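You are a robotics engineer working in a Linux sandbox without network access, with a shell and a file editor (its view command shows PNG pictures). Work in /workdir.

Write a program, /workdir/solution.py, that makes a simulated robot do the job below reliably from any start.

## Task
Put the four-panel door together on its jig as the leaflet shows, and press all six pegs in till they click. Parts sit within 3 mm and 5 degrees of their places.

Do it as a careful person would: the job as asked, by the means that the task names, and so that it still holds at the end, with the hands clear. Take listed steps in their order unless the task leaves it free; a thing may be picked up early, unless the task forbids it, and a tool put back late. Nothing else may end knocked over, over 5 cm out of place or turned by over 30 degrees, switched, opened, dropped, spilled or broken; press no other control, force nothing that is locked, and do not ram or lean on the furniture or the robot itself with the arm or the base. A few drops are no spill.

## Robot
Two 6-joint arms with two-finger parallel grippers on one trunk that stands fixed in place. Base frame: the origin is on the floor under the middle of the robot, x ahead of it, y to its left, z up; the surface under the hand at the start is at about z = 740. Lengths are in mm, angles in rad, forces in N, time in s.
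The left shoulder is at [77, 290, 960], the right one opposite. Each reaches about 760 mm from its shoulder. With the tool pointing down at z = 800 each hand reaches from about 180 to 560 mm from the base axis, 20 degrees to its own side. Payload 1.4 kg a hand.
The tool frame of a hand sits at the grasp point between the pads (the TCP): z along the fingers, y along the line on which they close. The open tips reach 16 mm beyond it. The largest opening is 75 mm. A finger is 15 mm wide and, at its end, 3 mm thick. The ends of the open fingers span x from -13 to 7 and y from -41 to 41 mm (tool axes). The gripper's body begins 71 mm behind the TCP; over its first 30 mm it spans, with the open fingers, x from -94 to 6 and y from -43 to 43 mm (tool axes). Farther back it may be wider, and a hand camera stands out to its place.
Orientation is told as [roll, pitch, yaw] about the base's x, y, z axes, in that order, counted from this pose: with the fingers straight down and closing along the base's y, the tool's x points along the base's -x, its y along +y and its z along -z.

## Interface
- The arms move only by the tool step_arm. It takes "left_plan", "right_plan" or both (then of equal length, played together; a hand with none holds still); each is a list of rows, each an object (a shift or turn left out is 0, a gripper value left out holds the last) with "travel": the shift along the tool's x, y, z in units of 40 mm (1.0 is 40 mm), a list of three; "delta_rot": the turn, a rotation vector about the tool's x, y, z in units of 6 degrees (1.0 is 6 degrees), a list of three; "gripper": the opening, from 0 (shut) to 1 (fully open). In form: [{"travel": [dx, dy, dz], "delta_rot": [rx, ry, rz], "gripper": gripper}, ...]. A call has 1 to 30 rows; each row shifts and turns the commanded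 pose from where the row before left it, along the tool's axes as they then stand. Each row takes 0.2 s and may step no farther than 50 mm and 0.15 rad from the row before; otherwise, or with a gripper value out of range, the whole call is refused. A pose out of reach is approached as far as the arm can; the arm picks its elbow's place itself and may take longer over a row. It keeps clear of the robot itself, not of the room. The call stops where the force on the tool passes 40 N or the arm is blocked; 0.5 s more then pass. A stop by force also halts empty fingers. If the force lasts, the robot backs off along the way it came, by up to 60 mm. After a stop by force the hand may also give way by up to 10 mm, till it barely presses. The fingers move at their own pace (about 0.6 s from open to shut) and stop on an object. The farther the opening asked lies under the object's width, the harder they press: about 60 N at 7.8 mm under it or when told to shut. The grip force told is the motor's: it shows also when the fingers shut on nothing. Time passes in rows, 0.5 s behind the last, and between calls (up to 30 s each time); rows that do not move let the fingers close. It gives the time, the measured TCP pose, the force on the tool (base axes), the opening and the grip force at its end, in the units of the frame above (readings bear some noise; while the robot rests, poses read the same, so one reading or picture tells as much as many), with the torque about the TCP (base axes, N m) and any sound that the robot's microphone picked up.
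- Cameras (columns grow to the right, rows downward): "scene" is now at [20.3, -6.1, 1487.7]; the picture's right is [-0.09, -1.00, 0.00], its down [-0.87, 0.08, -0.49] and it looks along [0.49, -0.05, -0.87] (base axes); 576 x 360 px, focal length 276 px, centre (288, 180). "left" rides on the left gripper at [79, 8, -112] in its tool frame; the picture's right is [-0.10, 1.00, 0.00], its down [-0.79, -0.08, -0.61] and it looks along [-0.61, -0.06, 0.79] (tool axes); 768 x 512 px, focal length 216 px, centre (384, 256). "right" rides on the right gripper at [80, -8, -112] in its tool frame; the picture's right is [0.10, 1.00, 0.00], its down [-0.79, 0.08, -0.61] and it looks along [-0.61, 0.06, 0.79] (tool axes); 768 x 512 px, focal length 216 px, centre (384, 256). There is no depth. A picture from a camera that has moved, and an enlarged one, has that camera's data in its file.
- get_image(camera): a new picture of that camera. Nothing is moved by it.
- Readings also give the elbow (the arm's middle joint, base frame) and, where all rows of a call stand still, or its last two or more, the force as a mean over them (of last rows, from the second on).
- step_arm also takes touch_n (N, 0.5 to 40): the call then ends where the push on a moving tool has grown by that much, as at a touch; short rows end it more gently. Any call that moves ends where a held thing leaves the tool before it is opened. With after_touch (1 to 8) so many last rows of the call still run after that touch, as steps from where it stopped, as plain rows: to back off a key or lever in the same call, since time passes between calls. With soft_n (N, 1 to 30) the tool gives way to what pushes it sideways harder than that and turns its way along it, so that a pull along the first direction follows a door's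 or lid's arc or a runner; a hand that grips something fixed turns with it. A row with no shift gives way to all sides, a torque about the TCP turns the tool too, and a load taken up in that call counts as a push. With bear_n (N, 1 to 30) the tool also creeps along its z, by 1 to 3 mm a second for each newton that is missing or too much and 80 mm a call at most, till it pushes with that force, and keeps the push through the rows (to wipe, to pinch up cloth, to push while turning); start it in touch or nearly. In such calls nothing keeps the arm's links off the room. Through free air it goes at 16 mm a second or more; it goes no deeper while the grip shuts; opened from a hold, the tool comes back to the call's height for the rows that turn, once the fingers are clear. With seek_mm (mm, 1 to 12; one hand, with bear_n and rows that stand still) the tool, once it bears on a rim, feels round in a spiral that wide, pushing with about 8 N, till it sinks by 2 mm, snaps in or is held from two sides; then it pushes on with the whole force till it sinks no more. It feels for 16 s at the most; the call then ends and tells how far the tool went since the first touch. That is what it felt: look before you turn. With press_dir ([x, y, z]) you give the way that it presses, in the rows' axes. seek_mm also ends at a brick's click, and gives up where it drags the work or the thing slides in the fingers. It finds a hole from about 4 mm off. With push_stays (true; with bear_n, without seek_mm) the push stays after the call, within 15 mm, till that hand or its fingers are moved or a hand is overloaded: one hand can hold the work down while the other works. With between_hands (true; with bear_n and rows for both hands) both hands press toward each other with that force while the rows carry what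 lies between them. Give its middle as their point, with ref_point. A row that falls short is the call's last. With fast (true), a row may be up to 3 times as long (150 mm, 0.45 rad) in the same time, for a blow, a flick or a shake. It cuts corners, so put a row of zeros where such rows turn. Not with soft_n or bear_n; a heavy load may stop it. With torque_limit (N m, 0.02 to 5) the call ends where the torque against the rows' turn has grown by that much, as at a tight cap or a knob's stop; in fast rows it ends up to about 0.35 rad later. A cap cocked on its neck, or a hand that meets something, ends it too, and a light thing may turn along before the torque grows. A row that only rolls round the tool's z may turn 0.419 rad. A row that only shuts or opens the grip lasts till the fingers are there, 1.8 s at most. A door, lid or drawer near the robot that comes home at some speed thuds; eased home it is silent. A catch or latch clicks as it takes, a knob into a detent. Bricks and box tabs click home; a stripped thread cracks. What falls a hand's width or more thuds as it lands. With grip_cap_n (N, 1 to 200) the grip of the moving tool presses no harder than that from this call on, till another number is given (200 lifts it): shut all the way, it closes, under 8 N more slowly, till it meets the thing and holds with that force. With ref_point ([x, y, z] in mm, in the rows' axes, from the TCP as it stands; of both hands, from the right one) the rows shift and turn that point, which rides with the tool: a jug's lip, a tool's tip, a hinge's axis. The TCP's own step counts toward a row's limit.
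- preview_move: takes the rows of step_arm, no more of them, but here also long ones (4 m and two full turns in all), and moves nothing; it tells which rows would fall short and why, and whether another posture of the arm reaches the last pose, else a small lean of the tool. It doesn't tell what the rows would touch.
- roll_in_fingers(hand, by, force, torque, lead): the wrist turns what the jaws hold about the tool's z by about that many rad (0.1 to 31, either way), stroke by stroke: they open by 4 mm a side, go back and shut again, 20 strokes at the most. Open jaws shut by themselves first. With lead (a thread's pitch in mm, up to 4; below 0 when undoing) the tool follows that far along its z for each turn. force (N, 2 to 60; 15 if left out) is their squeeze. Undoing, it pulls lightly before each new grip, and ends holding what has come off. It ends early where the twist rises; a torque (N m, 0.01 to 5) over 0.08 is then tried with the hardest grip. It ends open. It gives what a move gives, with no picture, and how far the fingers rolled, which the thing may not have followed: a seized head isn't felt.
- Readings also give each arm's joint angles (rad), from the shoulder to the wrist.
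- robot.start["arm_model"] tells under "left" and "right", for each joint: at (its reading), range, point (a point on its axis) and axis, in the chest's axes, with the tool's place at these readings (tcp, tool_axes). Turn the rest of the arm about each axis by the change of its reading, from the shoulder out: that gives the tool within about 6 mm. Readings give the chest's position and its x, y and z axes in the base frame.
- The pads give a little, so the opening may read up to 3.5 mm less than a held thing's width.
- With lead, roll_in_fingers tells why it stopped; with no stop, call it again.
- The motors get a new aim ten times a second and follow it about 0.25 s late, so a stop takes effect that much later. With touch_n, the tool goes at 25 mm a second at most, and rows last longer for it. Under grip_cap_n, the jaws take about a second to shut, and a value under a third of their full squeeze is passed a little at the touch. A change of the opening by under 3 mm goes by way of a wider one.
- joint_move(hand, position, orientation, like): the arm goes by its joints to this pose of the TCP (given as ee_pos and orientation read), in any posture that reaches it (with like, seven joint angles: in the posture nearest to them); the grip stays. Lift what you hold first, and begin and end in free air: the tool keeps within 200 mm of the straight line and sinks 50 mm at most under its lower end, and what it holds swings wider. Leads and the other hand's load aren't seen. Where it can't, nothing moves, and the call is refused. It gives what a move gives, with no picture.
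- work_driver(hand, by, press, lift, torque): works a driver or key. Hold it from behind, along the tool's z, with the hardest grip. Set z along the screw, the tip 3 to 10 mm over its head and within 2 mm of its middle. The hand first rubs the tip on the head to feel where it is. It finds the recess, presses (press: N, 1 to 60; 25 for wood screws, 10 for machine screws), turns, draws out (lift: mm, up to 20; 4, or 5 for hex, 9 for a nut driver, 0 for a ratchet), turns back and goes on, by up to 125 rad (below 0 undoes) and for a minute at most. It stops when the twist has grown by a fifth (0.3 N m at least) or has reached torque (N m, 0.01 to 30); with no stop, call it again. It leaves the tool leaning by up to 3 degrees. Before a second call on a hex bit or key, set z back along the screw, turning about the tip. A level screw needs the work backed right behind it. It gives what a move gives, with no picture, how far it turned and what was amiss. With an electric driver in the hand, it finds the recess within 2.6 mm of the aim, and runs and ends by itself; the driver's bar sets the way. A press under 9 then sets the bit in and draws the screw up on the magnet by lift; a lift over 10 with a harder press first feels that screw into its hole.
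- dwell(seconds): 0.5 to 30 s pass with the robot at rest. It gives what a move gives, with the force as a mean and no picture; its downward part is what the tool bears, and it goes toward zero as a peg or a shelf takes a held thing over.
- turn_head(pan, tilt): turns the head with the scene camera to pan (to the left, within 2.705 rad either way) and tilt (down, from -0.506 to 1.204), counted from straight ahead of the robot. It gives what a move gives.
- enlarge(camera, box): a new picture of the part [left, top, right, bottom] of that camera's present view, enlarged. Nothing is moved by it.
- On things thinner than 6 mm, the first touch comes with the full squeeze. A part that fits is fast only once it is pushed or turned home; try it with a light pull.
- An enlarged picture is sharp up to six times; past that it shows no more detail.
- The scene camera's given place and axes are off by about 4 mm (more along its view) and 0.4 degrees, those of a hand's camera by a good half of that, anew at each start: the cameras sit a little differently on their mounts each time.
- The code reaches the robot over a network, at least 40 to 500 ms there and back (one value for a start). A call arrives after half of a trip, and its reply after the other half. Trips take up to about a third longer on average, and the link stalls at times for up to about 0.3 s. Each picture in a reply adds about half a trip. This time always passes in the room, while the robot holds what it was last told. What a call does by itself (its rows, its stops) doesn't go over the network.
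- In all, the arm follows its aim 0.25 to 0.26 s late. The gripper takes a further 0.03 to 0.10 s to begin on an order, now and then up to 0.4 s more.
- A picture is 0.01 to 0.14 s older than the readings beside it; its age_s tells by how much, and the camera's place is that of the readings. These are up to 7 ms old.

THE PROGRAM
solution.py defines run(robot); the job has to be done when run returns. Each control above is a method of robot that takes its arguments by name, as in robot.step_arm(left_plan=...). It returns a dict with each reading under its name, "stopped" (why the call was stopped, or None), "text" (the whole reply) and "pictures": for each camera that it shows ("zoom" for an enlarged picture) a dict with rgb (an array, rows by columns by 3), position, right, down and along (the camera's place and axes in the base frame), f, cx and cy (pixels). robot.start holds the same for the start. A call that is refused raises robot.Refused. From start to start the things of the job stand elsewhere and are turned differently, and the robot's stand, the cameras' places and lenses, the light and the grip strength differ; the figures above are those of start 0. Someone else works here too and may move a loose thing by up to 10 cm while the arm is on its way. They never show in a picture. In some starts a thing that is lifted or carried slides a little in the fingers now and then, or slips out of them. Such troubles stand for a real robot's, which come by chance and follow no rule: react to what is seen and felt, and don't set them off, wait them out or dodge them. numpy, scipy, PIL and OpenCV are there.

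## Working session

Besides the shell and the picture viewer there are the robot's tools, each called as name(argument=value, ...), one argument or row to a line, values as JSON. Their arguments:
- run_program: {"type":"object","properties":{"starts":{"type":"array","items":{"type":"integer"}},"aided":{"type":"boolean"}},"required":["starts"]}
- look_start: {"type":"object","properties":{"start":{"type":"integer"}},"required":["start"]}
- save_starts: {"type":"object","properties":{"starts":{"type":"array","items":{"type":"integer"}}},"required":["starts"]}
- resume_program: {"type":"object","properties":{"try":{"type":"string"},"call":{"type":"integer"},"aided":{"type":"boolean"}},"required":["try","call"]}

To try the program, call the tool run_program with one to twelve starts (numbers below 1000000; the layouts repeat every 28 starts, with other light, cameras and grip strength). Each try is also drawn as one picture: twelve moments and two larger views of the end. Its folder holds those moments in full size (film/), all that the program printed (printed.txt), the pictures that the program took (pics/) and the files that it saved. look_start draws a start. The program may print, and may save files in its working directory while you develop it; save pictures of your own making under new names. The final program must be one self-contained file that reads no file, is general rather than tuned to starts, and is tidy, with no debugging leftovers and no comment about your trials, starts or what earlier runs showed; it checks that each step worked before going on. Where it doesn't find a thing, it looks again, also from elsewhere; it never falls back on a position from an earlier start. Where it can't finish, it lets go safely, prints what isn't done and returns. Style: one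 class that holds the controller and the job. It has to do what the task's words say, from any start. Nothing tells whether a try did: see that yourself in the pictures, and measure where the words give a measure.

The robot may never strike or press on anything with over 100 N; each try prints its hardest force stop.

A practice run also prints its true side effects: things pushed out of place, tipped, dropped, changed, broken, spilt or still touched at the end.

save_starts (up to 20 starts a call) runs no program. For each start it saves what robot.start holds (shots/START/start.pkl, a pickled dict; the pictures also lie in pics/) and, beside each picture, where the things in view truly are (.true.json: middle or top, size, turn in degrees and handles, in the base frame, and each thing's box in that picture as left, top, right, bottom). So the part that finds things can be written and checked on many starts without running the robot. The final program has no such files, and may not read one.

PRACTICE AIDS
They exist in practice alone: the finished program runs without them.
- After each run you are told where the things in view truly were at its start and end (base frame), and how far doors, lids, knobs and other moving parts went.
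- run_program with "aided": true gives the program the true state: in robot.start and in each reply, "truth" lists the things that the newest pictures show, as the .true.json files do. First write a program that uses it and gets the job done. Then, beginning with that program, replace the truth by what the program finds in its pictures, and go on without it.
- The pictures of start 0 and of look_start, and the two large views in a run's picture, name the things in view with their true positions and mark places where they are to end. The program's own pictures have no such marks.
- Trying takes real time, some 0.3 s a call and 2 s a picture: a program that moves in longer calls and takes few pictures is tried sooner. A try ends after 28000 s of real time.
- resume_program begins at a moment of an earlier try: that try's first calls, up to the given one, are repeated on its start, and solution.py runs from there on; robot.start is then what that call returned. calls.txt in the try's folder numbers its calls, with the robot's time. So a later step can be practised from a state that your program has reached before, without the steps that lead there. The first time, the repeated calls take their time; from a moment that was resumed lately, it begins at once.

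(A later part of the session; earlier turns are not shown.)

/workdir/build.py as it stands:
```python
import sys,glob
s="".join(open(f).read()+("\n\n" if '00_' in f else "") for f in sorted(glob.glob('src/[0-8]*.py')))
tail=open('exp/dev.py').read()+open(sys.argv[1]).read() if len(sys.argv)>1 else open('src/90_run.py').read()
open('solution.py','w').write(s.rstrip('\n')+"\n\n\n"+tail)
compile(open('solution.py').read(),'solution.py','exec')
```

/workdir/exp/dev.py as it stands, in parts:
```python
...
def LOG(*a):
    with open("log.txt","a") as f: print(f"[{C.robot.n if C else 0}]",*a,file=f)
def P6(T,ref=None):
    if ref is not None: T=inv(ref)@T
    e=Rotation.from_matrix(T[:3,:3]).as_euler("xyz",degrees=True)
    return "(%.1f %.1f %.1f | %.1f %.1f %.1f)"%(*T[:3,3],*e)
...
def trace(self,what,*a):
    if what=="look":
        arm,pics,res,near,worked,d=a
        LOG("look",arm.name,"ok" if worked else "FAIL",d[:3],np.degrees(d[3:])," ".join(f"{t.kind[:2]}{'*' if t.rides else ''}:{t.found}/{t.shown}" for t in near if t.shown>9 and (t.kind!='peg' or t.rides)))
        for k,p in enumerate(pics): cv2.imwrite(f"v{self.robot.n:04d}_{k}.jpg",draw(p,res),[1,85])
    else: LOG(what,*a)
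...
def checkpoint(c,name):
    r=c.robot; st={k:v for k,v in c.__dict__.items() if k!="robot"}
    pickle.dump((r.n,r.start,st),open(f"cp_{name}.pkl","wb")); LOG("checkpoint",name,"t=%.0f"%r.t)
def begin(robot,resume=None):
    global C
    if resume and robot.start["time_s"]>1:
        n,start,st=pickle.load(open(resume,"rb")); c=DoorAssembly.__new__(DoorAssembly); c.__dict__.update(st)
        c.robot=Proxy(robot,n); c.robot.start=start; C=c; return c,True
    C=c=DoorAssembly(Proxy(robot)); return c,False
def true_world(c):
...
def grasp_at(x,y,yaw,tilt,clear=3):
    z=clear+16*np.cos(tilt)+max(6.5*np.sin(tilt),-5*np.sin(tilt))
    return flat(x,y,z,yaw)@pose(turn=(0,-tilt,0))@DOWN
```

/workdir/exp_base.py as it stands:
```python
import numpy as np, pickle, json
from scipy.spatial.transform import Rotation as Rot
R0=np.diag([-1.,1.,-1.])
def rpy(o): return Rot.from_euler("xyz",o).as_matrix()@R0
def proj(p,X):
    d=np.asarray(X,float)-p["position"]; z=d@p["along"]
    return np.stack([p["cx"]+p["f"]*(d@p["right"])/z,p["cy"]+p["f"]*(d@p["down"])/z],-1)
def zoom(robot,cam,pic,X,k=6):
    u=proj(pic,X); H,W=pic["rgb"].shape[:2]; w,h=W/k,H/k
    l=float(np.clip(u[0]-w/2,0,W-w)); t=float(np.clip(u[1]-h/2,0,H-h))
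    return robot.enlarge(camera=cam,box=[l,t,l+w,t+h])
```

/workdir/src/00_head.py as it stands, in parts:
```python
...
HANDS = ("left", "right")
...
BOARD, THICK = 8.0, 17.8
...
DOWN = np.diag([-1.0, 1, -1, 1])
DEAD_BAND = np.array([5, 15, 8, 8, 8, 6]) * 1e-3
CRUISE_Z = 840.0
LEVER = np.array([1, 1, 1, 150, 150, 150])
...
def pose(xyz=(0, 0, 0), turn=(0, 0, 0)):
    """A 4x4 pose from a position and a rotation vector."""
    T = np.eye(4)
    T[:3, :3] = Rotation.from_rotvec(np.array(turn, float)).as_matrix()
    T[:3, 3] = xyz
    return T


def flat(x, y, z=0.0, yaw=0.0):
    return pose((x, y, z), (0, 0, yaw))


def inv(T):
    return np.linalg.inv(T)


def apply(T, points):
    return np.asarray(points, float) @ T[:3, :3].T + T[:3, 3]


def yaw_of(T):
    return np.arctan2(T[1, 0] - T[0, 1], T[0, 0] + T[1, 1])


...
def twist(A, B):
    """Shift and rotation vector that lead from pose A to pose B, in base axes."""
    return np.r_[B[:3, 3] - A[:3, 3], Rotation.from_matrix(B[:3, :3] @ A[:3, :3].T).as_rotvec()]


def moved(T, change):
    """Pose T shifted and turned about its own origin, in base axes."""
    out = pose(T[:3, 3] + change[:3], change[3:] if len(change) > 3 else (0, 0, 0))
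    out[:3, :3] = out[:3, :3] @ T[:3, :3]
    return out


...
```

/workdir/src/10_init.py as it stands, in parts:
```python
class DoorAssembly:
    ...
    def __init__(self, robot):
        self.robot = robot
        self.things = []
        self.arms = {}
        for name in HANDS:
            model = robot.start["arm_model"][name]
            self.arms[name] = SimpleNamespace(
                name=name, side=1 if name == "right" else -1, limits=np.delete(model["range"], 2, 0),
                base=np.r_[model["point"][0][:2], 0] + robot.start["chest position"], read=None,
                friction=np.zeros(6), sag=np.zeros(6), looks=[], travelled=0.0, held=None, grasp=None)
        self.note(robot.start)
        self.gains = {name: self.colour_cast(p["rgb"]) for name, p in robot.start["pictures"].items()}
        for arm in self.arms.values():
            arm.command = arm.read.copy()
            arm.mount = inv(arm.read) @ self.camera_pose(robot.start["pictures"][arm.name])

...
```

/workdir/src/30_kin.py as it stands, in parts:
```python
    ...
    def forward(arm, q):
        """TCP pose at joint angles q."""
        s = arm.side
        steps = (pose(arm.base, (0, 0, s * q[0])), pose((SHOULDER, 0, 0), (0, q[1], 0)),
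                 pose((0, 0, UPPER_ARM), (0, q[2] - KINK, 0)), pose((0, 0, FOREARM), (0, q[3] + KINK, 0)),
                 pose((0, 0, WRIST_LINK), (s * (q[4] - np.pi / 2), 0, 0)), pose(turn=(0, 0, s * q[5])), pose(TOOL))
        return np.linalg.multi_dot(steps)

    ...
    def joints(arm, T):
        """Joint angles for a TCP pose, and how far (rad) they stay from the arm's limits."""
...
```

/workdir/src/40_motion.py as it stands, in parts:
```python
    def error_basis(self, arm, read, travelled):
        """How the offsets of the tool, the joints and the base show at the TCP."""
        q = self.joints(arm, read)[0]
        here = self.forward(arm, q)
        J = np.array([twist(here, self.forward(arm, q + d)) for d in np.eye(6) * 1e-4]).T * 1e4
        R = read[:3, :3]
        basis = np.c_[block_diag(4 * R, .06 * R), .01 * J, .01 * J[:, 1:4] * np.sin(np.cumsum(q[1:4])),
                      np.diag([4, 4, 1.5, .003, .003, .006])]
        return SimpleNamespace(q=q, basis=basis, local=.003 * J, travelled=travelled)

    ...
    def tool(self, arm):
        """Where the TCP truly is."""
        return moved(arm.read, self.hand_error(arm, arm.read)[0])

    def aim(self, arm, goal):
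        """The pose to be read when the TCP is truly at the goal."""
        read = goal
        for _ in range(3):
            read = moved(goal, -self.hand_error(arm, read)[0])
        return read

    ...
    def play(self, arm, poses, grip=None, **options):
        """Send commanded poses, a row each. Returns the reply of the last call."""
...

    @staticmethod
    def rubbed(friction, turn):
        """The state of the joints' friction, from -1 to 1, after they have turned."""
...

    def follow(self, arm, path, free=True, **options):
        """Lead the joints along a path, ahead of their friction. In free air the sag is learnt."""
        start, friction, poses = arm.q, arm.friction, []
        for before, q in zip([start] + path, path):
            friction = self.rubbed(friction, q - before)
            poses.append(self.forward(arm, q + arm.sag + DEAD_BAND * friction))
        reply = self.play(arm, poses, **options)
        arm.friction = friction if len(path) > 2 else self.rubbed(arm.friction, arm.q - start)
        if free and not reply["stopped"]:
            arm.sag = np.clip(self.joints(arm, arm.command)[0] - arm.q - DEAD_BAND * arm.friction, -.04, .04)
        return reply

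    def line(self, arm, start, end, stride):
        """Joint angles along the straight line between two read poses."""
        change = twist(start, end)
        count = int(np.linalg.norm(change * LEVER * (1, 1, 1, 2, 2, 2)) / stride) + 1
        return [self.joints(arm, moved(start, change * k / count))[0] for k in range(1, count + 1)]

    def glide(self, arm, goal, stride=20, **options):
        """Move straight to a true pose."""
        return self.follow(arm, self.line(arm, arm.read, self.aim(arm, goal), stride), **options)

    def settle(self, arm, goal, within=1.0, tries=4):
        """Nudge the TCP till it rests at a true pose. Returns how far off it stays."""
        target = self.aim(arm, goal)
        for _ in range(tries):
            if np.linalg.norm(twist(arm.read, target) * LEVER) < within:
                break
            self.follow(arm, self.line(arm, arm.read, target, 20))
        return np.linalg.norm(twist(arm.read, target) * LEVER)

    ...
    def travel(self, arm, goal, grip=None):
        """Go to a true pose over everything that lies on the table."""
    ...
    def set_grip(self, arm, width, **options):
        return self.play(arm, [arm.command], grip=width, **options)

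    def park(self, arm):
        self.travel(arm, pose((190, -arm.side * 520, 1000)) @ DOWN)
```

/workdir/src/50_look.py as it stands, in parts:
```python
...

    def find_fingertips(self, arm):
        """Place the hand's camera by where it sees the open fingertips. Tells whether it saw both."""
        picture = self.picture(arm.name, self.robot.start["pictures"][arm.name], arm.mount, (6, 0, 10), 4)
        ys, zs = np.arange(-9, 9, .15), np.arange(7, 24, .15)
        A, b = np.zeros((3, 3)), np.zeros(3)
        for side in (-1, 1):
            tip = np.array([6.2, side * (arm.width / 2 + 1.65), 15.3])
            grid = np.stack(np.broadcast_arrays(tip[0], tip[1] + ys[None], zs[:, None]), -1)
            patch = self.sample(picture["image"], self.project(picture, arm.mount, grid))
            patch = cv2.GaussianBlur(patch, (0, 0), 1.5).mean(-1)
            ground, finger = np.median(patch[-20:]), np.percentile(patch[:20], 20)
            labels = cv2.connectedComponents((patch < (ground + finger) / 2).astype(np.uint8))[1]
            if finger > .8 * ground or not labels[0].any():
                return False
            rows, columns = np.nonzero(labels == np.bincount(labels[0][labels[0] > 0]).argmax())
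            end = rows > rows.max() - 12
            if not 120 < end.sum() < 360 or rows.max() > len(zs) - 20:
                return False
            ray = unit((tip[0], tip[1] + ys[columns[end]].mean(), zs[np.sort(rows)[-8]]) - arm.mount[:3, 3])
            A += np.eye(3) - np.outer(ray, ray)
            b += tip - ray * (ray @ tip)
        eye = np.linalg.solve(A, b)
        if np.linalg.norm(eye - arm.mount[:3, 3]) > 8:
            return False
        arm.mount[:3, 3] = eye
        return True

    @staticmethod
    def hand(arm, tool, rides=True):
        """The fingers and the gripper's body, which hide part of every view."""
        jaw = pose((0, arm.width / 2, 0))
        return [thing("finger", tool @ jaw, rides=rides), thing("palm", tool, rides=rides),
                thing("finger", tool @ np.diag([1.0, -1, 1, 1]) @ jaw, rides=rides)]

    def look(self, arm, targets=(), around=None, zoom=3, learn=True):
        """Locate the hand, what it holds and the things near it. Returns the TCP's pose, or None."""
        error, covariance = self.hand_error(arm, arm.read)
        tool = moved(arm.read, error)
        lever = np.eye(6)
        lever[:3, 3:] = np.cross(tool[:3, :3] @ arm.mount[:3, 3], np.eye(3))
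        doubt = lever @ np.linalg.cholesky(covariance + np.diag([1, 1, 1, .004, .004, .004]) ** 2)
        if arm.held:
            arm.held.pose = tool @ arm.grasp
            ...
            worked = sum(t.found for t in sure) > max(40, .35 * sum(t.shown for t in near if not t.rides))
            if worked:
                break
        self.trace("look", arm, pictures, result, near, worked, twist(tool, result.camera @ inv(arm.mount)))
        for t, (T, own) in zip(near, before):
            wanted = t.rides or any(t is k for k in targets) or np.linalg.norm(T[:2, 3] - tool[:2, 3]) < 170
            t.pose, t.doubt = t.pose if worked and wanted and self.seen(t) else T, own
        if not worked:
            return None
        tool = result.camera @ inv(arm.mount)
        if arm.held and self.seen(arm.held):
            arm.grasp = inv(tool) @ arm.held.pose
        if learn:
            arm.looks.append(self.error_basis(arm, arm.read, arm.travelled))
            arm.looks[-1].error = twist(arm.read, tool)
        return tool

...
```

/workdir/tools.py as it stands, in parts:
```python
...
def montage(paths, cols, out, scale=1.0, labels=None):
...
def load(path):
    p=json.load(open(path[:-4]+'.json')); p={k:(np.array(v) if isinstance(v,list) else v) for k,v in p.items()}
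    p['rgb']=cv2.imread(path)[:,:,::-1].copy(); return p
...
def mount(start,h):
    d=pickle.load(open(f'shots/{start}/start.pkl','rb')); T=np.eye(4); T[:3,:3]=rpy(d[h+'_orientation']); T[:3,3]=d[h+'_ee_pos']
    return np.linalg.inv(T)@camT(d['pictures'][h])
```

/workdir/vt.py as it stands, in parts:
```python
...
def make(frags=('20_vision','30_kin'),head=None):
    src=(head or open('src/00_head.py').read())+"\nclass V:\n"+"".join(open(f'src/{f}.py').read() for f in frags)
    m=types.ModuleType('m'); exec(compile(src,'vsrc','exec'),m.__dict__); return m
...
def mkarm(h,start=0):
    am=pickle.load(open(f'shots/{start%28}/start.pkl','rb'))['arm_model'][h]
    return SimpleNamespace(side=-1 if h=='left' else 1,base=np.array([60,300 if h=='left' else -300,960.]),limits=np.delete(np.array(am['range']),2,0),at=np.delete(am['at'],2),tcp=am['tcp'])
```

View /workdir/tmp/m.png

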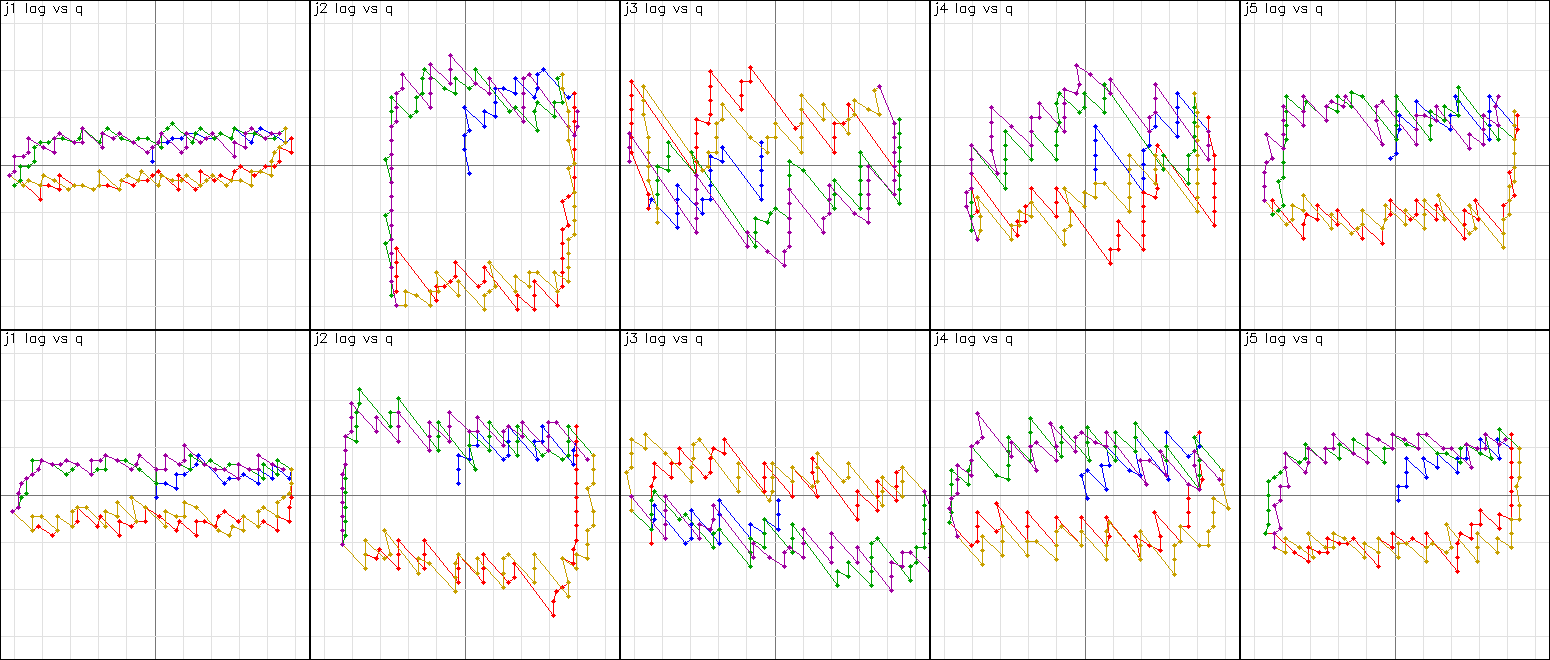

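```bash
cd /workdir
python3 - <<'EOF'
s=open('src/40_motion.py').read()
i=s.index("    @staticmethod\n    def rubbed"); j=s.index("    def glide(")
s=s[:i]+'''    def follow(self, arm, path, free=True, **options):
        """Lead the joints along a path, ahead of their friction. In free air their lag is learnt."""
        rest, poses, joint = arm.q, [], np.arange(6)
        for q in path:
            turns = abs(q - rest) > LEAST_TURN
            arm.way, rest = np.where(turns, q > rest, arm.way), np.where(turns, q, rest)
            poses.append(self.forward(arm, q + arm.lag[arm.way, joint]))
        asked = rest != arm.q
        reply = self.play(arm, poses, **options)
        if free and not reply["stopped"]:
            arm.lag[arm.way, joint] += .8 * asked * (path[-1] - arm.q)
            arm.lag = np.clip(arm.lag, LAG - .018, LAG + .018)
        return reply

    def line(self, arm, start, end, stride):
        """Joint angles along the straight line between two read poses, easing in at the end."""
        change = twist(start, end)
        length = np.linalg.norm(change * LEVER * (1, 1, 1, 2, 2, 2))
        shares = np.linspace(0, 1, int(length / stride) + 2)[1:]
        if length * shares[0] > 8:
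            shares = np.insert(shares, -1, 1 - 3 / length)
        return [self.joints(arm, moved(start, change * share))[0] for share in shares]

'''+s[j:]
s=s.replace('''np.diag([4, 4, 1.5, .003, .003, .006])]''','''.002 * J * np.clip(arm.slack + (q - arm.q) / BACKLASH, -1, 1), np.diag([4, 4, 1.5, .003, .003, .006])]''')
open('src/40_motion.py','w').write(s)
s=open('src/10_init.py').read()
s=s.replace("friction=np.zeros(6), sag=np.zeros(6), looks=[]","lag=LAG.copy(), way=np.zeros(6, int), slack=np.zeros(6),\n                looks=[]")
s=s.replace('''LEVER)
''','''LEVER)
                arm.slack = np.clip(arm.slack + (q - arm.q) / BACKLASH, -1, 1)
''')
open('src/10_init.py','w').write(s)
s=open('src/00_head.py').read()
s=s.replace("DEAD_BAND = np.array([5, 15, 8, 8, 8, 6]) * 1e-3\n","""# The joints: how far they trail a command backward and forward, their least step, their play.
LAG = np.array([[-4, -15, -6, -8, -8, -7], [4, 9, 6, 8, 8, 7]]) * 1e-3
LEAST_TURN = np.array([1.5, 3, 4, 3.5, 2.5, 2.5]) * 1e-3
BACKLASH = .002
""")
open('src/00_head.py','w').write(s)
EOF
cat > exp/e6.py <<'EOF'
def run(robot):
    c,_=begin(robot); true_world(c); J=c.jig.pose
    s=int(os.getcwd().split("start")[-1]); rng=np.random.default_rng(s)
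    for a in c.arms.values():
        c.park(a); m=a.mount[:3,3].copy(); LOG("tips",c.find_fingertips(a),a.mount[:3,3]-m)
    a=c.arms["left" if s%2==0 else "right"]
    T=J@pose((-90,0,60),(0,-.4,0))@DOWN
    c.travel(a,T,grip=30); c.look(a); log=[]
    for i in range(30):
        G=moved(T,np.r_[rng.uniform(-12,12,3),rng.uniform(-.03,.03,3)]); tgt=c.aim(a,G); e=[]
        c.glide(a,G,10); e.append(twist(tgt,a.read))
        for k in range(3): c.settle(a,G,1,1); e.append(twist(tgt,a.read))
        P=c.tool(a); R=c.look(a); log.append((e,twist(P,R),twist(G,R),a.read.copy(),R,a.slack.copy(),a.lag.copy()))
    pickle.dump(log,open("log.pkl","wb"))
EOF
python3 build.py exp/e6.py
```

```text
(no output)
```

run_program(
  starts=[0,1],
)

```text
start 0: the program ran to its end; ended at 145 s after 156 calls; force stops 0; side effects: none; picture: runs/015_start0/film.png
truly, at the start (base frame, mm): end rail middle [548.0, 275.0, 749.0], turned -92.0 degrees; lock rail middle [536.0, 481.0, 749.0], turned 36.0 degrees; end rail middle [492.0, 341.0, 749.0], turned -97.0 degrees; short muntin middle [692.0, -32.0, 749.0], turned 122.0 degrees; raised panel middle [233.0, -219.0, 749.0], turned 17.0 degrees; raised panel middle [598.0, -354.0, 749.0], turned -12.0 degrees; short muntin middle [457.0, -273.0, 749.0], turned -28.0 degrees; raised panel middle [303.0, -329.0, 749.0], turned 56.0 degrees; raised panel middle [614.0, -509.0, 749.0], turned 23.0 degrees; loose door stile middle [511.0, 199.0, 749.0], turned 180.0 degrees; walnut peg middle [406.0, -194.0, 761.0], turned -90.0 degrees; walnut peg middle [442.0, -194.0, 761.0], turned -90.0 degrees; walnut peg middle [478.0, -194.0, 761.0], turned -90.0 degrees; walnut peg middle [514.0, -194.0,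 761.0], turned -90.0 degrees; door jig middle [497.0, 0.0, 756.0], turned -90.0 degrees
truly, at the end (base frame, mm): end rail middle [548.0, 275.0, 749.0], turned -92.0 degrees; lock rail middle [536.0, 481.0, 749.0], turned 36.0 degrees; end rail middle [492.0, 341.0, 749.0], turned -97.0 degrees; short muntin middle [692.0, -32.0, 749.0], turned 122.0 degrees; raised panel middle [233.0, -219.0, 749.0], turned 17.0 degrees; raised panel middle [598.0, -354.0, 749.0], turned -12.0 degrees; short muntin middle [457.0, -273.0, 749.0], turned -28.0 degrees; raised panel middle [303.0, -329.0, 749.0], turned 56.0 degrees; raised panel middle [614.0, -509.0, 749.0], turned 23.0 degrees; loose door stile middle [511.0, 199.0, 749.0], turned 180.0 degrees; walnut peg middle [406.0, -194.0, 761.0], turned -90.0 degrees; walnut peg middle [442.0, -194.0, 761.0], turned -90.0 degrees; walnut peg middle [478.0, -194.0, 761.0], turned -90.0 degrees; walnut peg middle [514.0, -194.0, 761.0], turned -90.0 degrees; walnut peg middle [550.0, -194.0, 761.0], turned -90.0 degrees; walnut peg middle [586.0, -194.0, 761.0], turned -90.0 degrees

start 1: the program ran to its end; ended at 198 s after 146 calls; force stops 0; side effects: none; picture: runs/015_start1/film.png
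truly, at the start (base frame, mm): end rail middle [486.0, 219.0, 749.0], turned 81.0 degrees; lock rail middle [290.0, 337.0, 749.0], turned -123.0 degrees; end rail middle [568.0, 284.0, 749.0], turned 94.0 degrees; short muntin middle [422.0, -498.0, 749.0], turned -12.0 degrees; raised panel middle [502.0, -408.0, 749.0], turned -5.0 degrees; raised panel middle [622.0, -303.0, 749.0], turned 14.0 degrees; short muntin middle [671.0, -64.0, 749.0], turned 80.0 degrees; raised panel middle [353.0, -377.0, 749.0], turned -69.0 degrees; raised panel middle [656.0, -540.0, 749.0], turned 28.0 degrees; loose door stile middle [511.0, 149.0, 749.0], turned 180.0 degrees; walnut peg middle [406.0, -244.0, 761.0], turned -90.0 degrees; walnut peg middle [442.0, -244.0, 761.0], turned -90.0 degrees; walnut peg middle [478.0, -244.0, 761.0], turned -90.0 degrees; walnut peg middle [514.0, -244.0, 761.0], turned -90.0 degrees; walnut peg middle [550.0, -244.0, 761.0], turned -90.0 degrees; walnut peg middle [586.0, -244.0, 761.0], turned -90.0 degrees
truly, at the end (base frame, mm): end rail middle [486.0, 219.0, 749.0], turned 81.0 degrees; lock rail middle [290.0, 337.0, 749.0], turned -123.0 degrees; end rail middle [568.0, 284.0, 749.0], turned 94.0 degrees; short muntin middle [422.0, -498.0, 749.0], turned -12.0 degrees; raised panel middle [502.0, -408.0, 749.0], turned -5.0 degrees; raised panel middle [622.0, -303.0, 749.0], turned 14.0 degrees; short muntin middle [671.0, -64.0, 749.0], turned 80.0 degrees; raised panel middle [353.0, -377.0, 749.0], turned -69.0 degrees; raised panel middle [656.0, -540.0, 749.0], turned 28.0 degrees; loose door stile middle [511.0, 149.0, 749.0], turned 180.0 degrees; walnut peg middle [406.0, -244.0, 761.0], turned -90.0 degrees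; walnut peg middle [442.0, -244.0, 761.0], turned -90.0 degrees; walnut peg middle [478.0, -244.0, 761.0], turned -90.0 degrees; walnut peg middle [514.0, -244.0, 761.0], turned -90.0 degrees; walnut peg middle [550.0, -244.0, 761.0], turned -90.0 degrees; walnut peg middle [586.0, -244.0, 761.0], turned -90.0 degrees
```

```bash
cd /workdir && grep tips runs/015*/log.txt; cat > t9.py <<'EOF'
from vt import *
np.set_printoptions(precision=2,suppress=True,linewidth=200)
for s in (0,1):
    L=pickle.load(open(f'runs/015_start{s}/log.pkl','rb')); a=mkarm(HANDS[s]); sc=np.r_[1,1,1,[57.3]*3]
    print(np.sqrt((np.array([l[0] for l in L])**2).mean(0))*sc)
    print('pred',np.sqrt((np.array([l[1] for l in L[5:]])**2).mean(0))*sc,'total',np.sqrt((np.array([l[2] for l in L[5:]])**2).mean(0))*sc)
    E=np.mean([twist(np.eye(4),inv(l[3])@l[4]) for l in L],0); E=pose(E[:3],E[3:])
    dq=np.array([V.joints(a,l[4]@inv(E))[0]-V.joints(a,l[3])[0] for l in L])*1e3; S=np.array([l[5] for l in L])
    print('dq std',dq.std(0),'slack coef',[np.polyfit(S[:,j],dq[:,j],1)[0].round(1) for j in range(6)]); print(L[-1][6]*1e3)
EOF
python3 t9.py
```

```text
runs/015_start0/log.txt:[2] tips True [ 1.2  1.9 -2.4]
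runs/015_start0/log.txt:[4] tips False [0. 0. 0.]
runs/015_start1/log.txt:[2] tips False [0. 0. 0.]
runs/015_start1/log.txt:[4] tips False [0. 0. 0.]
[[1.42 1.13 1.93 0.31 0.33 0.23]
 [1.53 1.65 1.68 0.21 0.31 0.23]
 [1.43 2.2  2.33 0.29 0.29 0.28]
 [1.87 1.93 2.55 0.35 0.37 0.21]]
pred [0.52 0.41 0.57 0.07 0.08 0.11] total [1.79 1.26 2.16 0.29 0.33 0.16]
dq std [2.23 2.5  3.59 2.63 1.54 1.54] slack coef [np.float64(-2.5), np.float64(-1.7), np.float64(-0.3), np.float64(-0.8), np.float64(-0.9), np.float64(-0.9)]
[[ -0.81 -24.64  -7.87  -6.38  -9.47  -7.71]
 [  4.34  16.08   3.91   7.2    3.31   3.04]]
[[1.72 1.19 2.24 0.27 0.35 0.18]
 [1.47 2.02 1.53 0.18 0.25 0.29]
 [1.35 1.99 1.99 0.23 0.26 0.33]
 [1.53 1.59 1.07 0.21 0.28 0.28]]
pred [0.37 0.42 0.54 0.08 0.1  0.11] total [1.44 0.65 1.12 0.18 0.27 0.17]
dq std [2.8  2.06 2.28 1.81 1.64 1.66] slack coef [np.float64(-2.7), np.float64(-0.5), np.float64(-0.1), np.float64(-0.2), np.float64(-1.4), np.float64(-0.7)]
[[ -6.03 -25.44  -4.7   -8.13  -9.32  -5.7 ]
 [  5.97  13.86  15.16   3.58   8.48   7.04]]
```

```bash
cd /workdir && cat > exp/e6.py <<'EOF'
def run(robot):
    c,_=begin(robot); true_world(c); J=c.jig.pose
    s=int(os.getcwd().split("start")[-1]); rng=np.random.default_rng(s)
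    a=c.arms["left" if s%2==0 else "right"]; c.park(c.arms["left" if s%2==1 else "right"])
    T=J@pose((-90,0,60),(0,-.4,0))@DOWN
    c.travel(a,T,grip=30); log={}; j6=np.arange(6)
    W=np.array([1,1,1,80,80,80.]); NOISE=np.array([1.5,3,4,3.5,2,2])*1e-3; JUMP=np.array([2,7,9,7,5,4])*1e-3
    for i in range(15):
      for mode in ("plain","neutral","pulse","subset"):
        G=moved(T,np.r_[rng.uniform(-12,12,3),rng.uniform(-.03,.03,3)]); qg=c.joints(a,G)[0]; e=[]
        c.follow(a,c.line(a,a.read,G,10)); e.append(twist(G,a.read)); boost=np.zeros(6)
        for k in range(4):
            d=qg-a.q; q0=a.q.copy(); mid=a.lag.mean(0)
            if np.linalg.norm(e[-1]*W)>1.0:
              if mode=="plain": c.play(a,[c.forward(a,c.joints(a,a.command)[0]+d)])
              else:
                go=abs(d)>LEAST_TURN
                if mode=="subset":
                    Jc=c.error_basis(a,a.read,0).local/.003*W[:,None]; err=-e[-1]*W; best=1e9
                    for m in itertools.product((False,True),repeat=6):
                        m=np.array(m)
                        if not m.any(): continue
                        x=np.zeros(6); x[m]=np.linalg.lstsq(Jc[:,m],err,rcond=None)[0]
                        cost=((Jc@x-err)**2).sum()+((Jc*(NOISE*m))**2).sum()*.7
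                        if cost<best: best,d,go=cost,x,m
                way=(d>0).astype(int); end=np.where(go,q0+d+a.lag[way,j6],q0+mid)
                if mode=="neutral": c.play(a,[c.forward(a,end+go*np.sign(d)*boost)])
                else:
                    kick=go*np.sign(d)*(np.maximum(JUMP-abs(d),0)+boost+.002)
                    c.play(a,[c.forward(a,end+kick),c.forward(a,end)])
                stuck=go&(abs(a.q-q0)<.35*abs(d)); boost=np.where(stuck,boost+.004,0)
                a.lag[way,j6]+=.5*(go&~stuck)*(q0+d-a.q); a.way=np.where(go,way,a.way)
            e.append(twist(G,a.read))
        log.setdefault(mode,[]).append(e)
    for m,E in log.items(): LOG(m,np.sqrt((np.array(E)[...,:3]**2).mean(0)).T.round(1).tolist(),np.degrees(np.sqrt((np.array(E)[...,3:]**2).mean((0,2)))).round(2).tolist())
    LOG(a.lag*1e3)
EOF
python3 build.py exp/e6.py
```

```text
(no output)
```

run_program(
  starts=[0,1],
)

```text
start 0: the program ran to its end; ended at 226 s after 221 calls; force stops 0; side effects: none; picture: runs/016_start0/film.png
truly, at the start (base frame, mm): end rail middle [548.0, 275.0, 749.0], turned -92.0 degrees; lock rail middle [536.0, 481.0, 749.0], turned 36.0 degrees; end rail middle [492.0, 341.0, 749.0], turned -97.0 degrees; short muntin middle [692.0, -32.0, 749.0], turned 122.0 degrees; raised panel middle [233.0, -219.0, 749.0], turned 17.0 degrees; raised panel middle [598.0, -354.0, 749.0], turned -12.0 degrees; short muntin middle [457.0, -273.0, 749.0], turned -28.0 degrees; raised panel middle [303.0, -329.0, 749.0], turned 56.0 degrees; raised panel middle [614.0, -509.0, 749.0], turned 23.0 degrees; loose door stile middle [511.0, 199.0, 749.0], turned 180.0 degrees; walnut peg middle [406.0, -194.0, 761.0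], turned -90.0 degrees; walnut peg middle [442.0, -194.0, 761.0], turned -90.0 degrees; walnut peg middle [478.0, -194.0, 761.0], turned -90.0 degrees; walnut peg middle [514.0, -194.0, 761.0], turned -90.0 degrees; door jig middle [497.0, 0.0, 756.0], turned -90.0 degrees
truly, at the end (base frame, mm): end rail middle [548.0, 275.0, 749.0], turned -92.0 degrees; lock rail middle [536.0, 481.0, 749.0], turned 36.0 degrees; end rail middle [492.0, 341.0, 749.0], turned -97.0 degrees; short muntin middle [692.0, -32.0, 749.0], turned 122.0 degrees; raised panel middle [233.0, -219.0, 749.0], turned 17.0 degrees; raised panel middle [598.0, -354.0, 749.0], turned -12.0 degrees; short muntin middle [457.0, -273.0, 749.0], turned -28.0 degrees; raised panel middle [303.0, -329.0, 749.0], turned 56.0 degrees; raised panel middle [614.0, -509.0, 749.0], turned 23.0 degrees; loose door stile middle [511.0, 199.0, 749.0], turned 180.0 degrees; walnut peg middle [406.0, -194.0, 761.0], turned -90.0 degrees; walnut peg middle [442.0, -194.0, 761.0], turned -90.0 degrees; walnut peg middle [478.0, -194.0, 761.0], turned -90.0 degrees; walnut peg middle [514.0, -194.0, 761.0], turned -90.0 degrees; door jig middle [497.0, 0.0, 756.0], turned -90.0 degrees; door leaflet middle [761.0, 267.0, 873.0], turned -91.0 degrees

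start 1: the program ran to its end; ended at 311 s after 220 calls; force stops 0; side effects: none; picture: runs/016_start1/film.png
truly, at the start (base frame, mm): end rail middle [486.0, 219.0, 749.0], turned 81.0 degrees; lock rail middle [290.0, 337.0, 749.0], turned -123.0 degrees; end rail middle [568.0, 284.0, 749.0], turned 94.0 degrees; short muntin middle [422.0, -498.0, 749.0], turned -12.0 degrees; raised panel middle [502.0, -408.0, 749.0], turned -5.0 degrees; raised panel middle [622.0, -303.0, 749.0], turned 14.0 degrees; short muntin middle [671.0, -64.0, 749.0], turned 80.0 degrees; raised panel middle [353.0, -377.0, 749.0], turned -69.0 degrees; raised panel middle [656.0, -540.0, 749.0], turned 28.0 degrees; loose door stile middle [511.0, 149.0, 749.0], turned 180.0 degrees; walnut peg middle [406.0, -244.0, 761.0], turned -90.0 degrees; walnut peg middle [442.0, -244.0, 761.0], turned -90.0 degrees; walnut peg middle [478.0, -244.0, 761.0], turned -90.0 degrees; walnut peg middle [514.0, -244.0, 761.0], turned -90.0 degrees; walnut peg middle [550.0, -244.0, 761.0], turned -90.0 degrees; walnut peg middle [586.0, -244.0, 761.0], turned -90.0 degrees
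truly, at the end (base frame, mm): end rail middle [486.0, 219.0, 749.0], turned 81.0 degrees; lock rail middle [290.0, 337.0, 749.0], turned -123.0 degrees; end rail middle [568.0, 284.0, 749.0], turned 94.0 degrees; raised panel middle [502.0, -408.0, 749.0], turned -5.0 degrees; raised panel middle [622.0, -303.0, 749.0], turned 14.0 degrees; short muntin middle [671.0, -64.0, 749.0], turned 80.0 degrees; raised panel middle [656.0, -540.0, 749.0], turned 28.0 degrees; loose door stile middle [511.0, 149.0, 749.0], turned 180.0 degrees; walnut peg middle [406.0, -244.0, 761.0], turned -90.0 degrees; walnut peg middle [442.0, -244.0, 761.0], turned -90.0 degrees; walnut peg middle [478.0, -244.0, 761.0], turned -90.0 degrees; walnut peg middle [514.0, -244.0, 761.0], turned -90.0 degrees; walnut peg middle [550.0, -244.0, 761.0], turned -90.0 degrees; walnut peg middle [586.0, -244.0, 761.0], turned -90.0 degrees; door jig middle [496.0, -50.0, 756.0], turned -90.0 degrees; folding rule middle [730.0, -350.0, 757.0], turned -104.0 degrees
```

```bash
cd /workdir && cat runs/016*/log.txt
```

```text
[221] plain [[1.2, 0.9, 0.9, 0.4, 0.4], [0.9, 1.2, 0.8, 0.4, 0.5], [1.7, 1.1, 1.2, 1.1, 1.1]] [0.19, 0.2, 0.2, 0.16, 0.16]
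[221] neutral [[2.1, 1.5, 0.7, 1.0, 0.9], [1.6, 1.2, 0.9, 0.9, 1.0], [1.9, 1.1, 1.0, 1.0, 1.4]] [0.33, 0.21, 0.16, 0.17, 0.18]
[221] pulse [[1.2, 1.5, 1.4, 1.1, 1.1], [1.2, 1.4, 1.5, 1.1, 1.3], [1.9, 1.8, 1.9, 0.9, 1.1]] [0.22, 0.28, 0.24, 0.2, 0.21]
[221] subset [[1.3, 1.6, 1.1, 0.8, 0.5], [1.0, 1.1, 0.7, 0.8, 0.9], [1.2, 1.7, 0.9, 0.8, 0.7]] [0.23, 0.32, 0.25, 0.24, 0.2]
[221] [[ -0.3 -25.9  -7.7 -11.9  -5.6  -7.6]
 [  6.3  11.6   9.5   6.8   7.9   4.6]]
[220] plain [[1.1, 0.8, 0.7, 0.9, 0.6], [0.8, 0.9, 0.7, 0.6, 0.4], [1.2, 1.1, 0.8, 0.9, 0.9]] [0.21, 0.16, 0.15, 0.18, 0.15]
[220] neutral [[1.5, 1.7, 1.2, 1.0, 0.7], [1.0, 1.3, 1.1, 0.8, 0.6], [1.7, 1.6, 0.9, 0.4, 0.5]] [0.26, 0.22, 0.2, 0.19, 0.16]
[220] pulse [[1.2, 1.9, 0.9, 0.8, 1.0], [1.0, 1.0, 1.1, 0.8, 0.6], [1.3, 1.9, 1.3, 0.9, 1.1]] [0.21, 0.29, 0.2, 0.18, 0.15]
[220] subset [[1.5, 0.9, 0.6, 0.5, 0.5], [1.2, 0.9, 0.6, 0.6, 0.5], [1.5, 1.4, 0.9, 0.6, 0.5]] [0.26, 0.25, 0.18, 0.16, 0.17]
[220] [[ -1.7 -23.8  -3.7  -4.9  -8.8  -3.8]
 [  5.9   6.6  12.5   4.8   8.9   3.4]]
```

```bash
cd /workdir && python3 - <<'EOF'
s=open('src/40_motion.py').read()
s=s.replace('''        asked = rest != arm.q
''','''        far = abs(rest - arm.q) > .01
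''').replace(".8 * asked * (path",".4 * far * (path")
s=s.replace('''            self.follow(arm, self.line(arm, arm.read, target, 20))
''','''            self.play(arm, [moved(arm.command, twist(arm.read, target))])
''')
open('src/40_motion.py','w').write(s)
from tools import *
f=[g for s in (0,1) for g in sorted(glob.glob(f'runs/015_start{s}/pics/*zoom.png'))[:2]]
montage(f,2,'tmp/m.png',.6)
EOF
```

```text
(no output)
```

View /workdir/tmp/m.png

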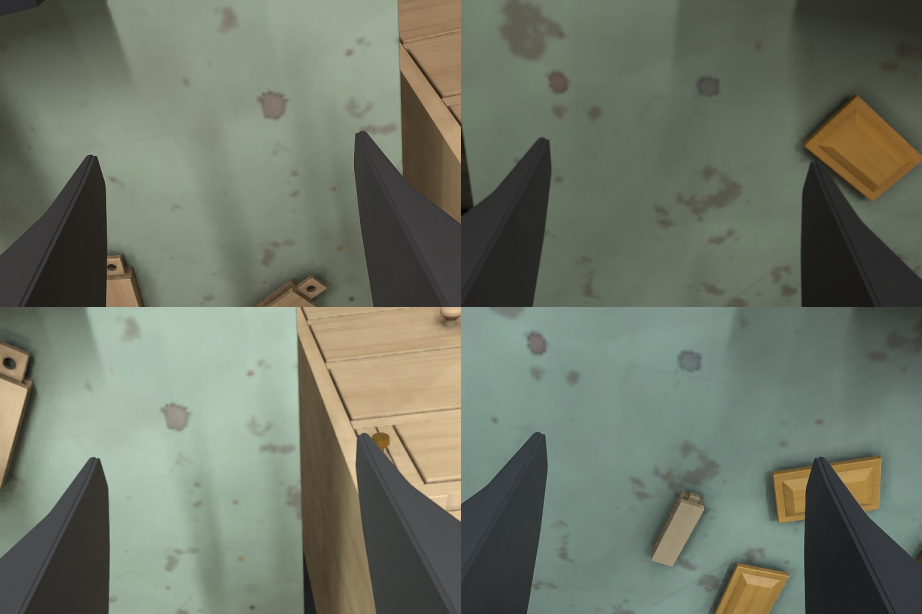

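```bash
cd /workdir && python3 - <<'EOF'
s=open('src/50_look.py').read()
s=s.replace('''    def find_fingertips(self, arm):
        """Place the hand's camera by where it sees the open fingertips. Tells whether it saw both."""''','''    def eye_from_fingertips(self, arm):
        """Where the hand's camera sits on the tool, by how it sees the open fingertips; None if unclear."""''')
i=s.index("        eye = np.linalg.solve(A, b)"); j=s.index("    @staticmethod\n    def hand(")
s=s[:i]+'''        eye = np.linalg.solve(A, b)
        return eye if np.linalg.norm(eye - arm.mount[:3, 3]) < 8 else None

    def calibrate(self, arm):
        """Place the hand's camera, from two views of the fingertips that agree."""
        eyes = []
        for k in range(8):
            self.travel(arm, pose((200 + 30 * (k % 2), -arm.side * (300 + 25 * k), 980)) @ DOWN, grip=75)
            eye = self.eye_from_fingertips(arm)
            if eye is not None:
                alike = [other for other in eyes if np.linalg.norm(other - eye) < .8]
                eyes.append(eye)
                if alike:
                    eyes = [eye, alike[0]]
                    break
        self.trace("eyes", k, np.array(eyes).reshape(-1, 3) - arm.mount[:3, 3])
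        if eyes:
            arm.mount[:3, 3] = np.median(eyes, 0)
        self.park(arm)

'''+s[j:]
s=s.replace("                return False\n","                return None\n")
open('src/50_look.py','w').write(s)
s=open('src/40_motion.py').read()
i=s.index("    def glide("); j=s.index("    def settle(")
s=s[:i]+'''    def glide(self, arm, *goals, stride=20, **options):
        """Move in straight lines through true poses."""
        stops = [arm.read] + [self.aim(arm, goal) for goal in goals]
        return self.follow(arm, [q for a, b in zip(stops, stops[1:]) for q in self.line(arm, a, b, stride)], **options)

'''+s[j:]
open('src/40_motion.py','w').write(s)
EOF
cat > exp/e7.py <<'EOF'
def run(robot):
    c,res=begin(robot,"/workdir/runs/017_start0/cp_a.pkl"); a=c.arms["left"]
    if not res:
        true_world(c)
        for b in c.arms.values(): c.calibrate(b)
        part=next(t for t in c.things if getattr(t,"name","")=="lock rail")
        if np.cos(yaw_of(part.pose))<0: part.pose=part.pose@flat(0,0,0,np.pi)
        g=grasp_at(-8,0,0,.4,4)
        c.travel(a,moved(part.pose@g,[0,0,70]),grip=55); c.look(a,[part])
        c.glide(a,moved(part.pose@g,[0,0,22])); c.look(a,[part]); 
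        c.glide(a,part.pose@g,stride=10); LOG("settle",c.settle(a,part.pose@g,1.5,3)); 
        c.set_grip(a,0,grip_cap_n=20); LOG("width",a.width,a.force); T=c.look(a,[part]); LOG("part",P6(part.pose),"tool",P6(T@inv(g),part.pose))
        a.held=part; part.rides=True; a.grasp=inv(T)@part.pose
        c.travel(a,c.jig.pose@flat(-105,0,35)@inv(a.grasp)); c.look(a)
        checkpoint(c,"a")
    J=c.jig.pose; part=a.held
    goal=lambda x,y,yaw,z=-2: J@flat(x,y,BOARD+z,np.radians(yaw))@flat(-76.7,0)@inv(a.grasp)
    def st(tag,look=True,learn=False):
        if look: c.look(a,learn=learn)
        LOG(tag,"in jig",P6(part.pose,J),"tip",apply(inv(J)@part.pose,[76.7,0,9]),"read",P6(c.tool(a)@a.grasp,J),a.width,((c.joints(a,a.command)[0]-a.q)*1000).round().tolist())
    for k,cap in enumerate((20,20,20,4,4,4)):
        LOG("=== cap",cap)
        c.glide(a,goal(-22,3,8,7),grip_cap_n=cap); st("hover",learn=True)
        c.glide(a,goal(-17,3,8,-5),stride=5,free=False); st("down")
        c.glide(a,goal(8,3,8),stride=4,free=False); st("corner in")
        c.glide(a,goal(8,-6,8),goal(12,-5,2),goal(18,-3,0),goal(27,0,0),stride=3,free=False); st("home")
        c.glide(a,goal(15,0,0,0),goal(-15,0,0,0),stride=6,free=False)
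EOF
python3 build.py exp/e7.py
```

```text
(no output)
```

run_program(
  starts=[0],
)

```text
start 0: the program ran to its end; ended at 124 s after 76 calls; force stops 0; side effects: pd rail1 is still touched; picture: runs/017_start0/film.png
truly, at the start (base frame, mm): end rail middle [548.0, 275.0, 749.0], turned -92.0 degrees; lock rail middle [536.0, 481.0, 749.0], turned 36.0 degrees; end rail middle [492.0, 341.0, 749.0], turned -97.0 degrees; short muntin middle [692.0, -32.0, 749.0], turned 122.0 degrees; raised panel middle [233.0, -219.0, 749.0], turned 17.0 degrees; raised panel middle [598.0, -354.0, 749.0], turned -12.0 degrees; short muntin middle [457.0, -273.0, 749.0], turned -28.0 degrees; raised panel middle [303.0, -329.0, 749.0], turned 56.0 degrees; raised panel middle [614.0, -509.0, 749.0], turned 23.0 degrees; loose door stile middle [511.0, 199.0, 749.0], turned 180.0 degrees; walnut peg middle [406.0, -194.0, 761.0], turned -90.0 degrees; walnut peg middle [442.0, -194.0, 761.0], turned -90.0 degrees; walnut peg middle [478.0, -194.0, 761.0], turned -90.0 degrees; walnut peg middle [514.0, -194.0, 761.0], turned -90.0 degrees; door jig middle [497.0, 0.0, 756.0], turned -90.0 degrees
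truly, at the end (base frame, mm): end rail middle [548.0, 275.0, 749.0], turned -92.0 degrees; lock rail middle [469.0, 0.0, 758.0], turned 90.0 degrees; end rail middle [492.0, 341.0, 749.0], turned -97.0 degrees; short muntin middle [692.0, -32.0, 749.0], turned 122.0 degrees; raised panel middle [233.0, -219.0, 749.0], turned 17.0 degrees; raised panel middle [598.0, -354.0, 749.0], turned -12.0 degrees; short muntin middle [457.0, -273.0, 749.0], turned -28.0 degrees; raised panel middle [303.0, -329.0, 749.0], turned 56.0 degrees; raised panel middle [614.0, -509.0, 749.0], turned 23.0 degrees; loose door stile middle [511.0, 199.0, 749.0], turned 180.0 degrees; walnut peg middle [406.0, -194.0, 761.0], turned -90.0 degrees; walnut peg middle [442.0, -194.0, 761.0], turned -90.0 degrees; walnut peg middle [478.0, -194.0, 761.0], turned -90.0 degrees; walnut peg middle [514.0, -194.0, 761.0], turned -90.0 degrees; walnut peg middle [550.0, -194.0, 761.0], turned -90.0 degrees; walnut peg middle [586.0, -194.0, 761.0], turned -90.0 degrees
truly, parts that move: right pull-out support slides from 0 (shut) to 260 (open) mm: 0 at the start, 0 to 0 on the way, 0 at the end
```

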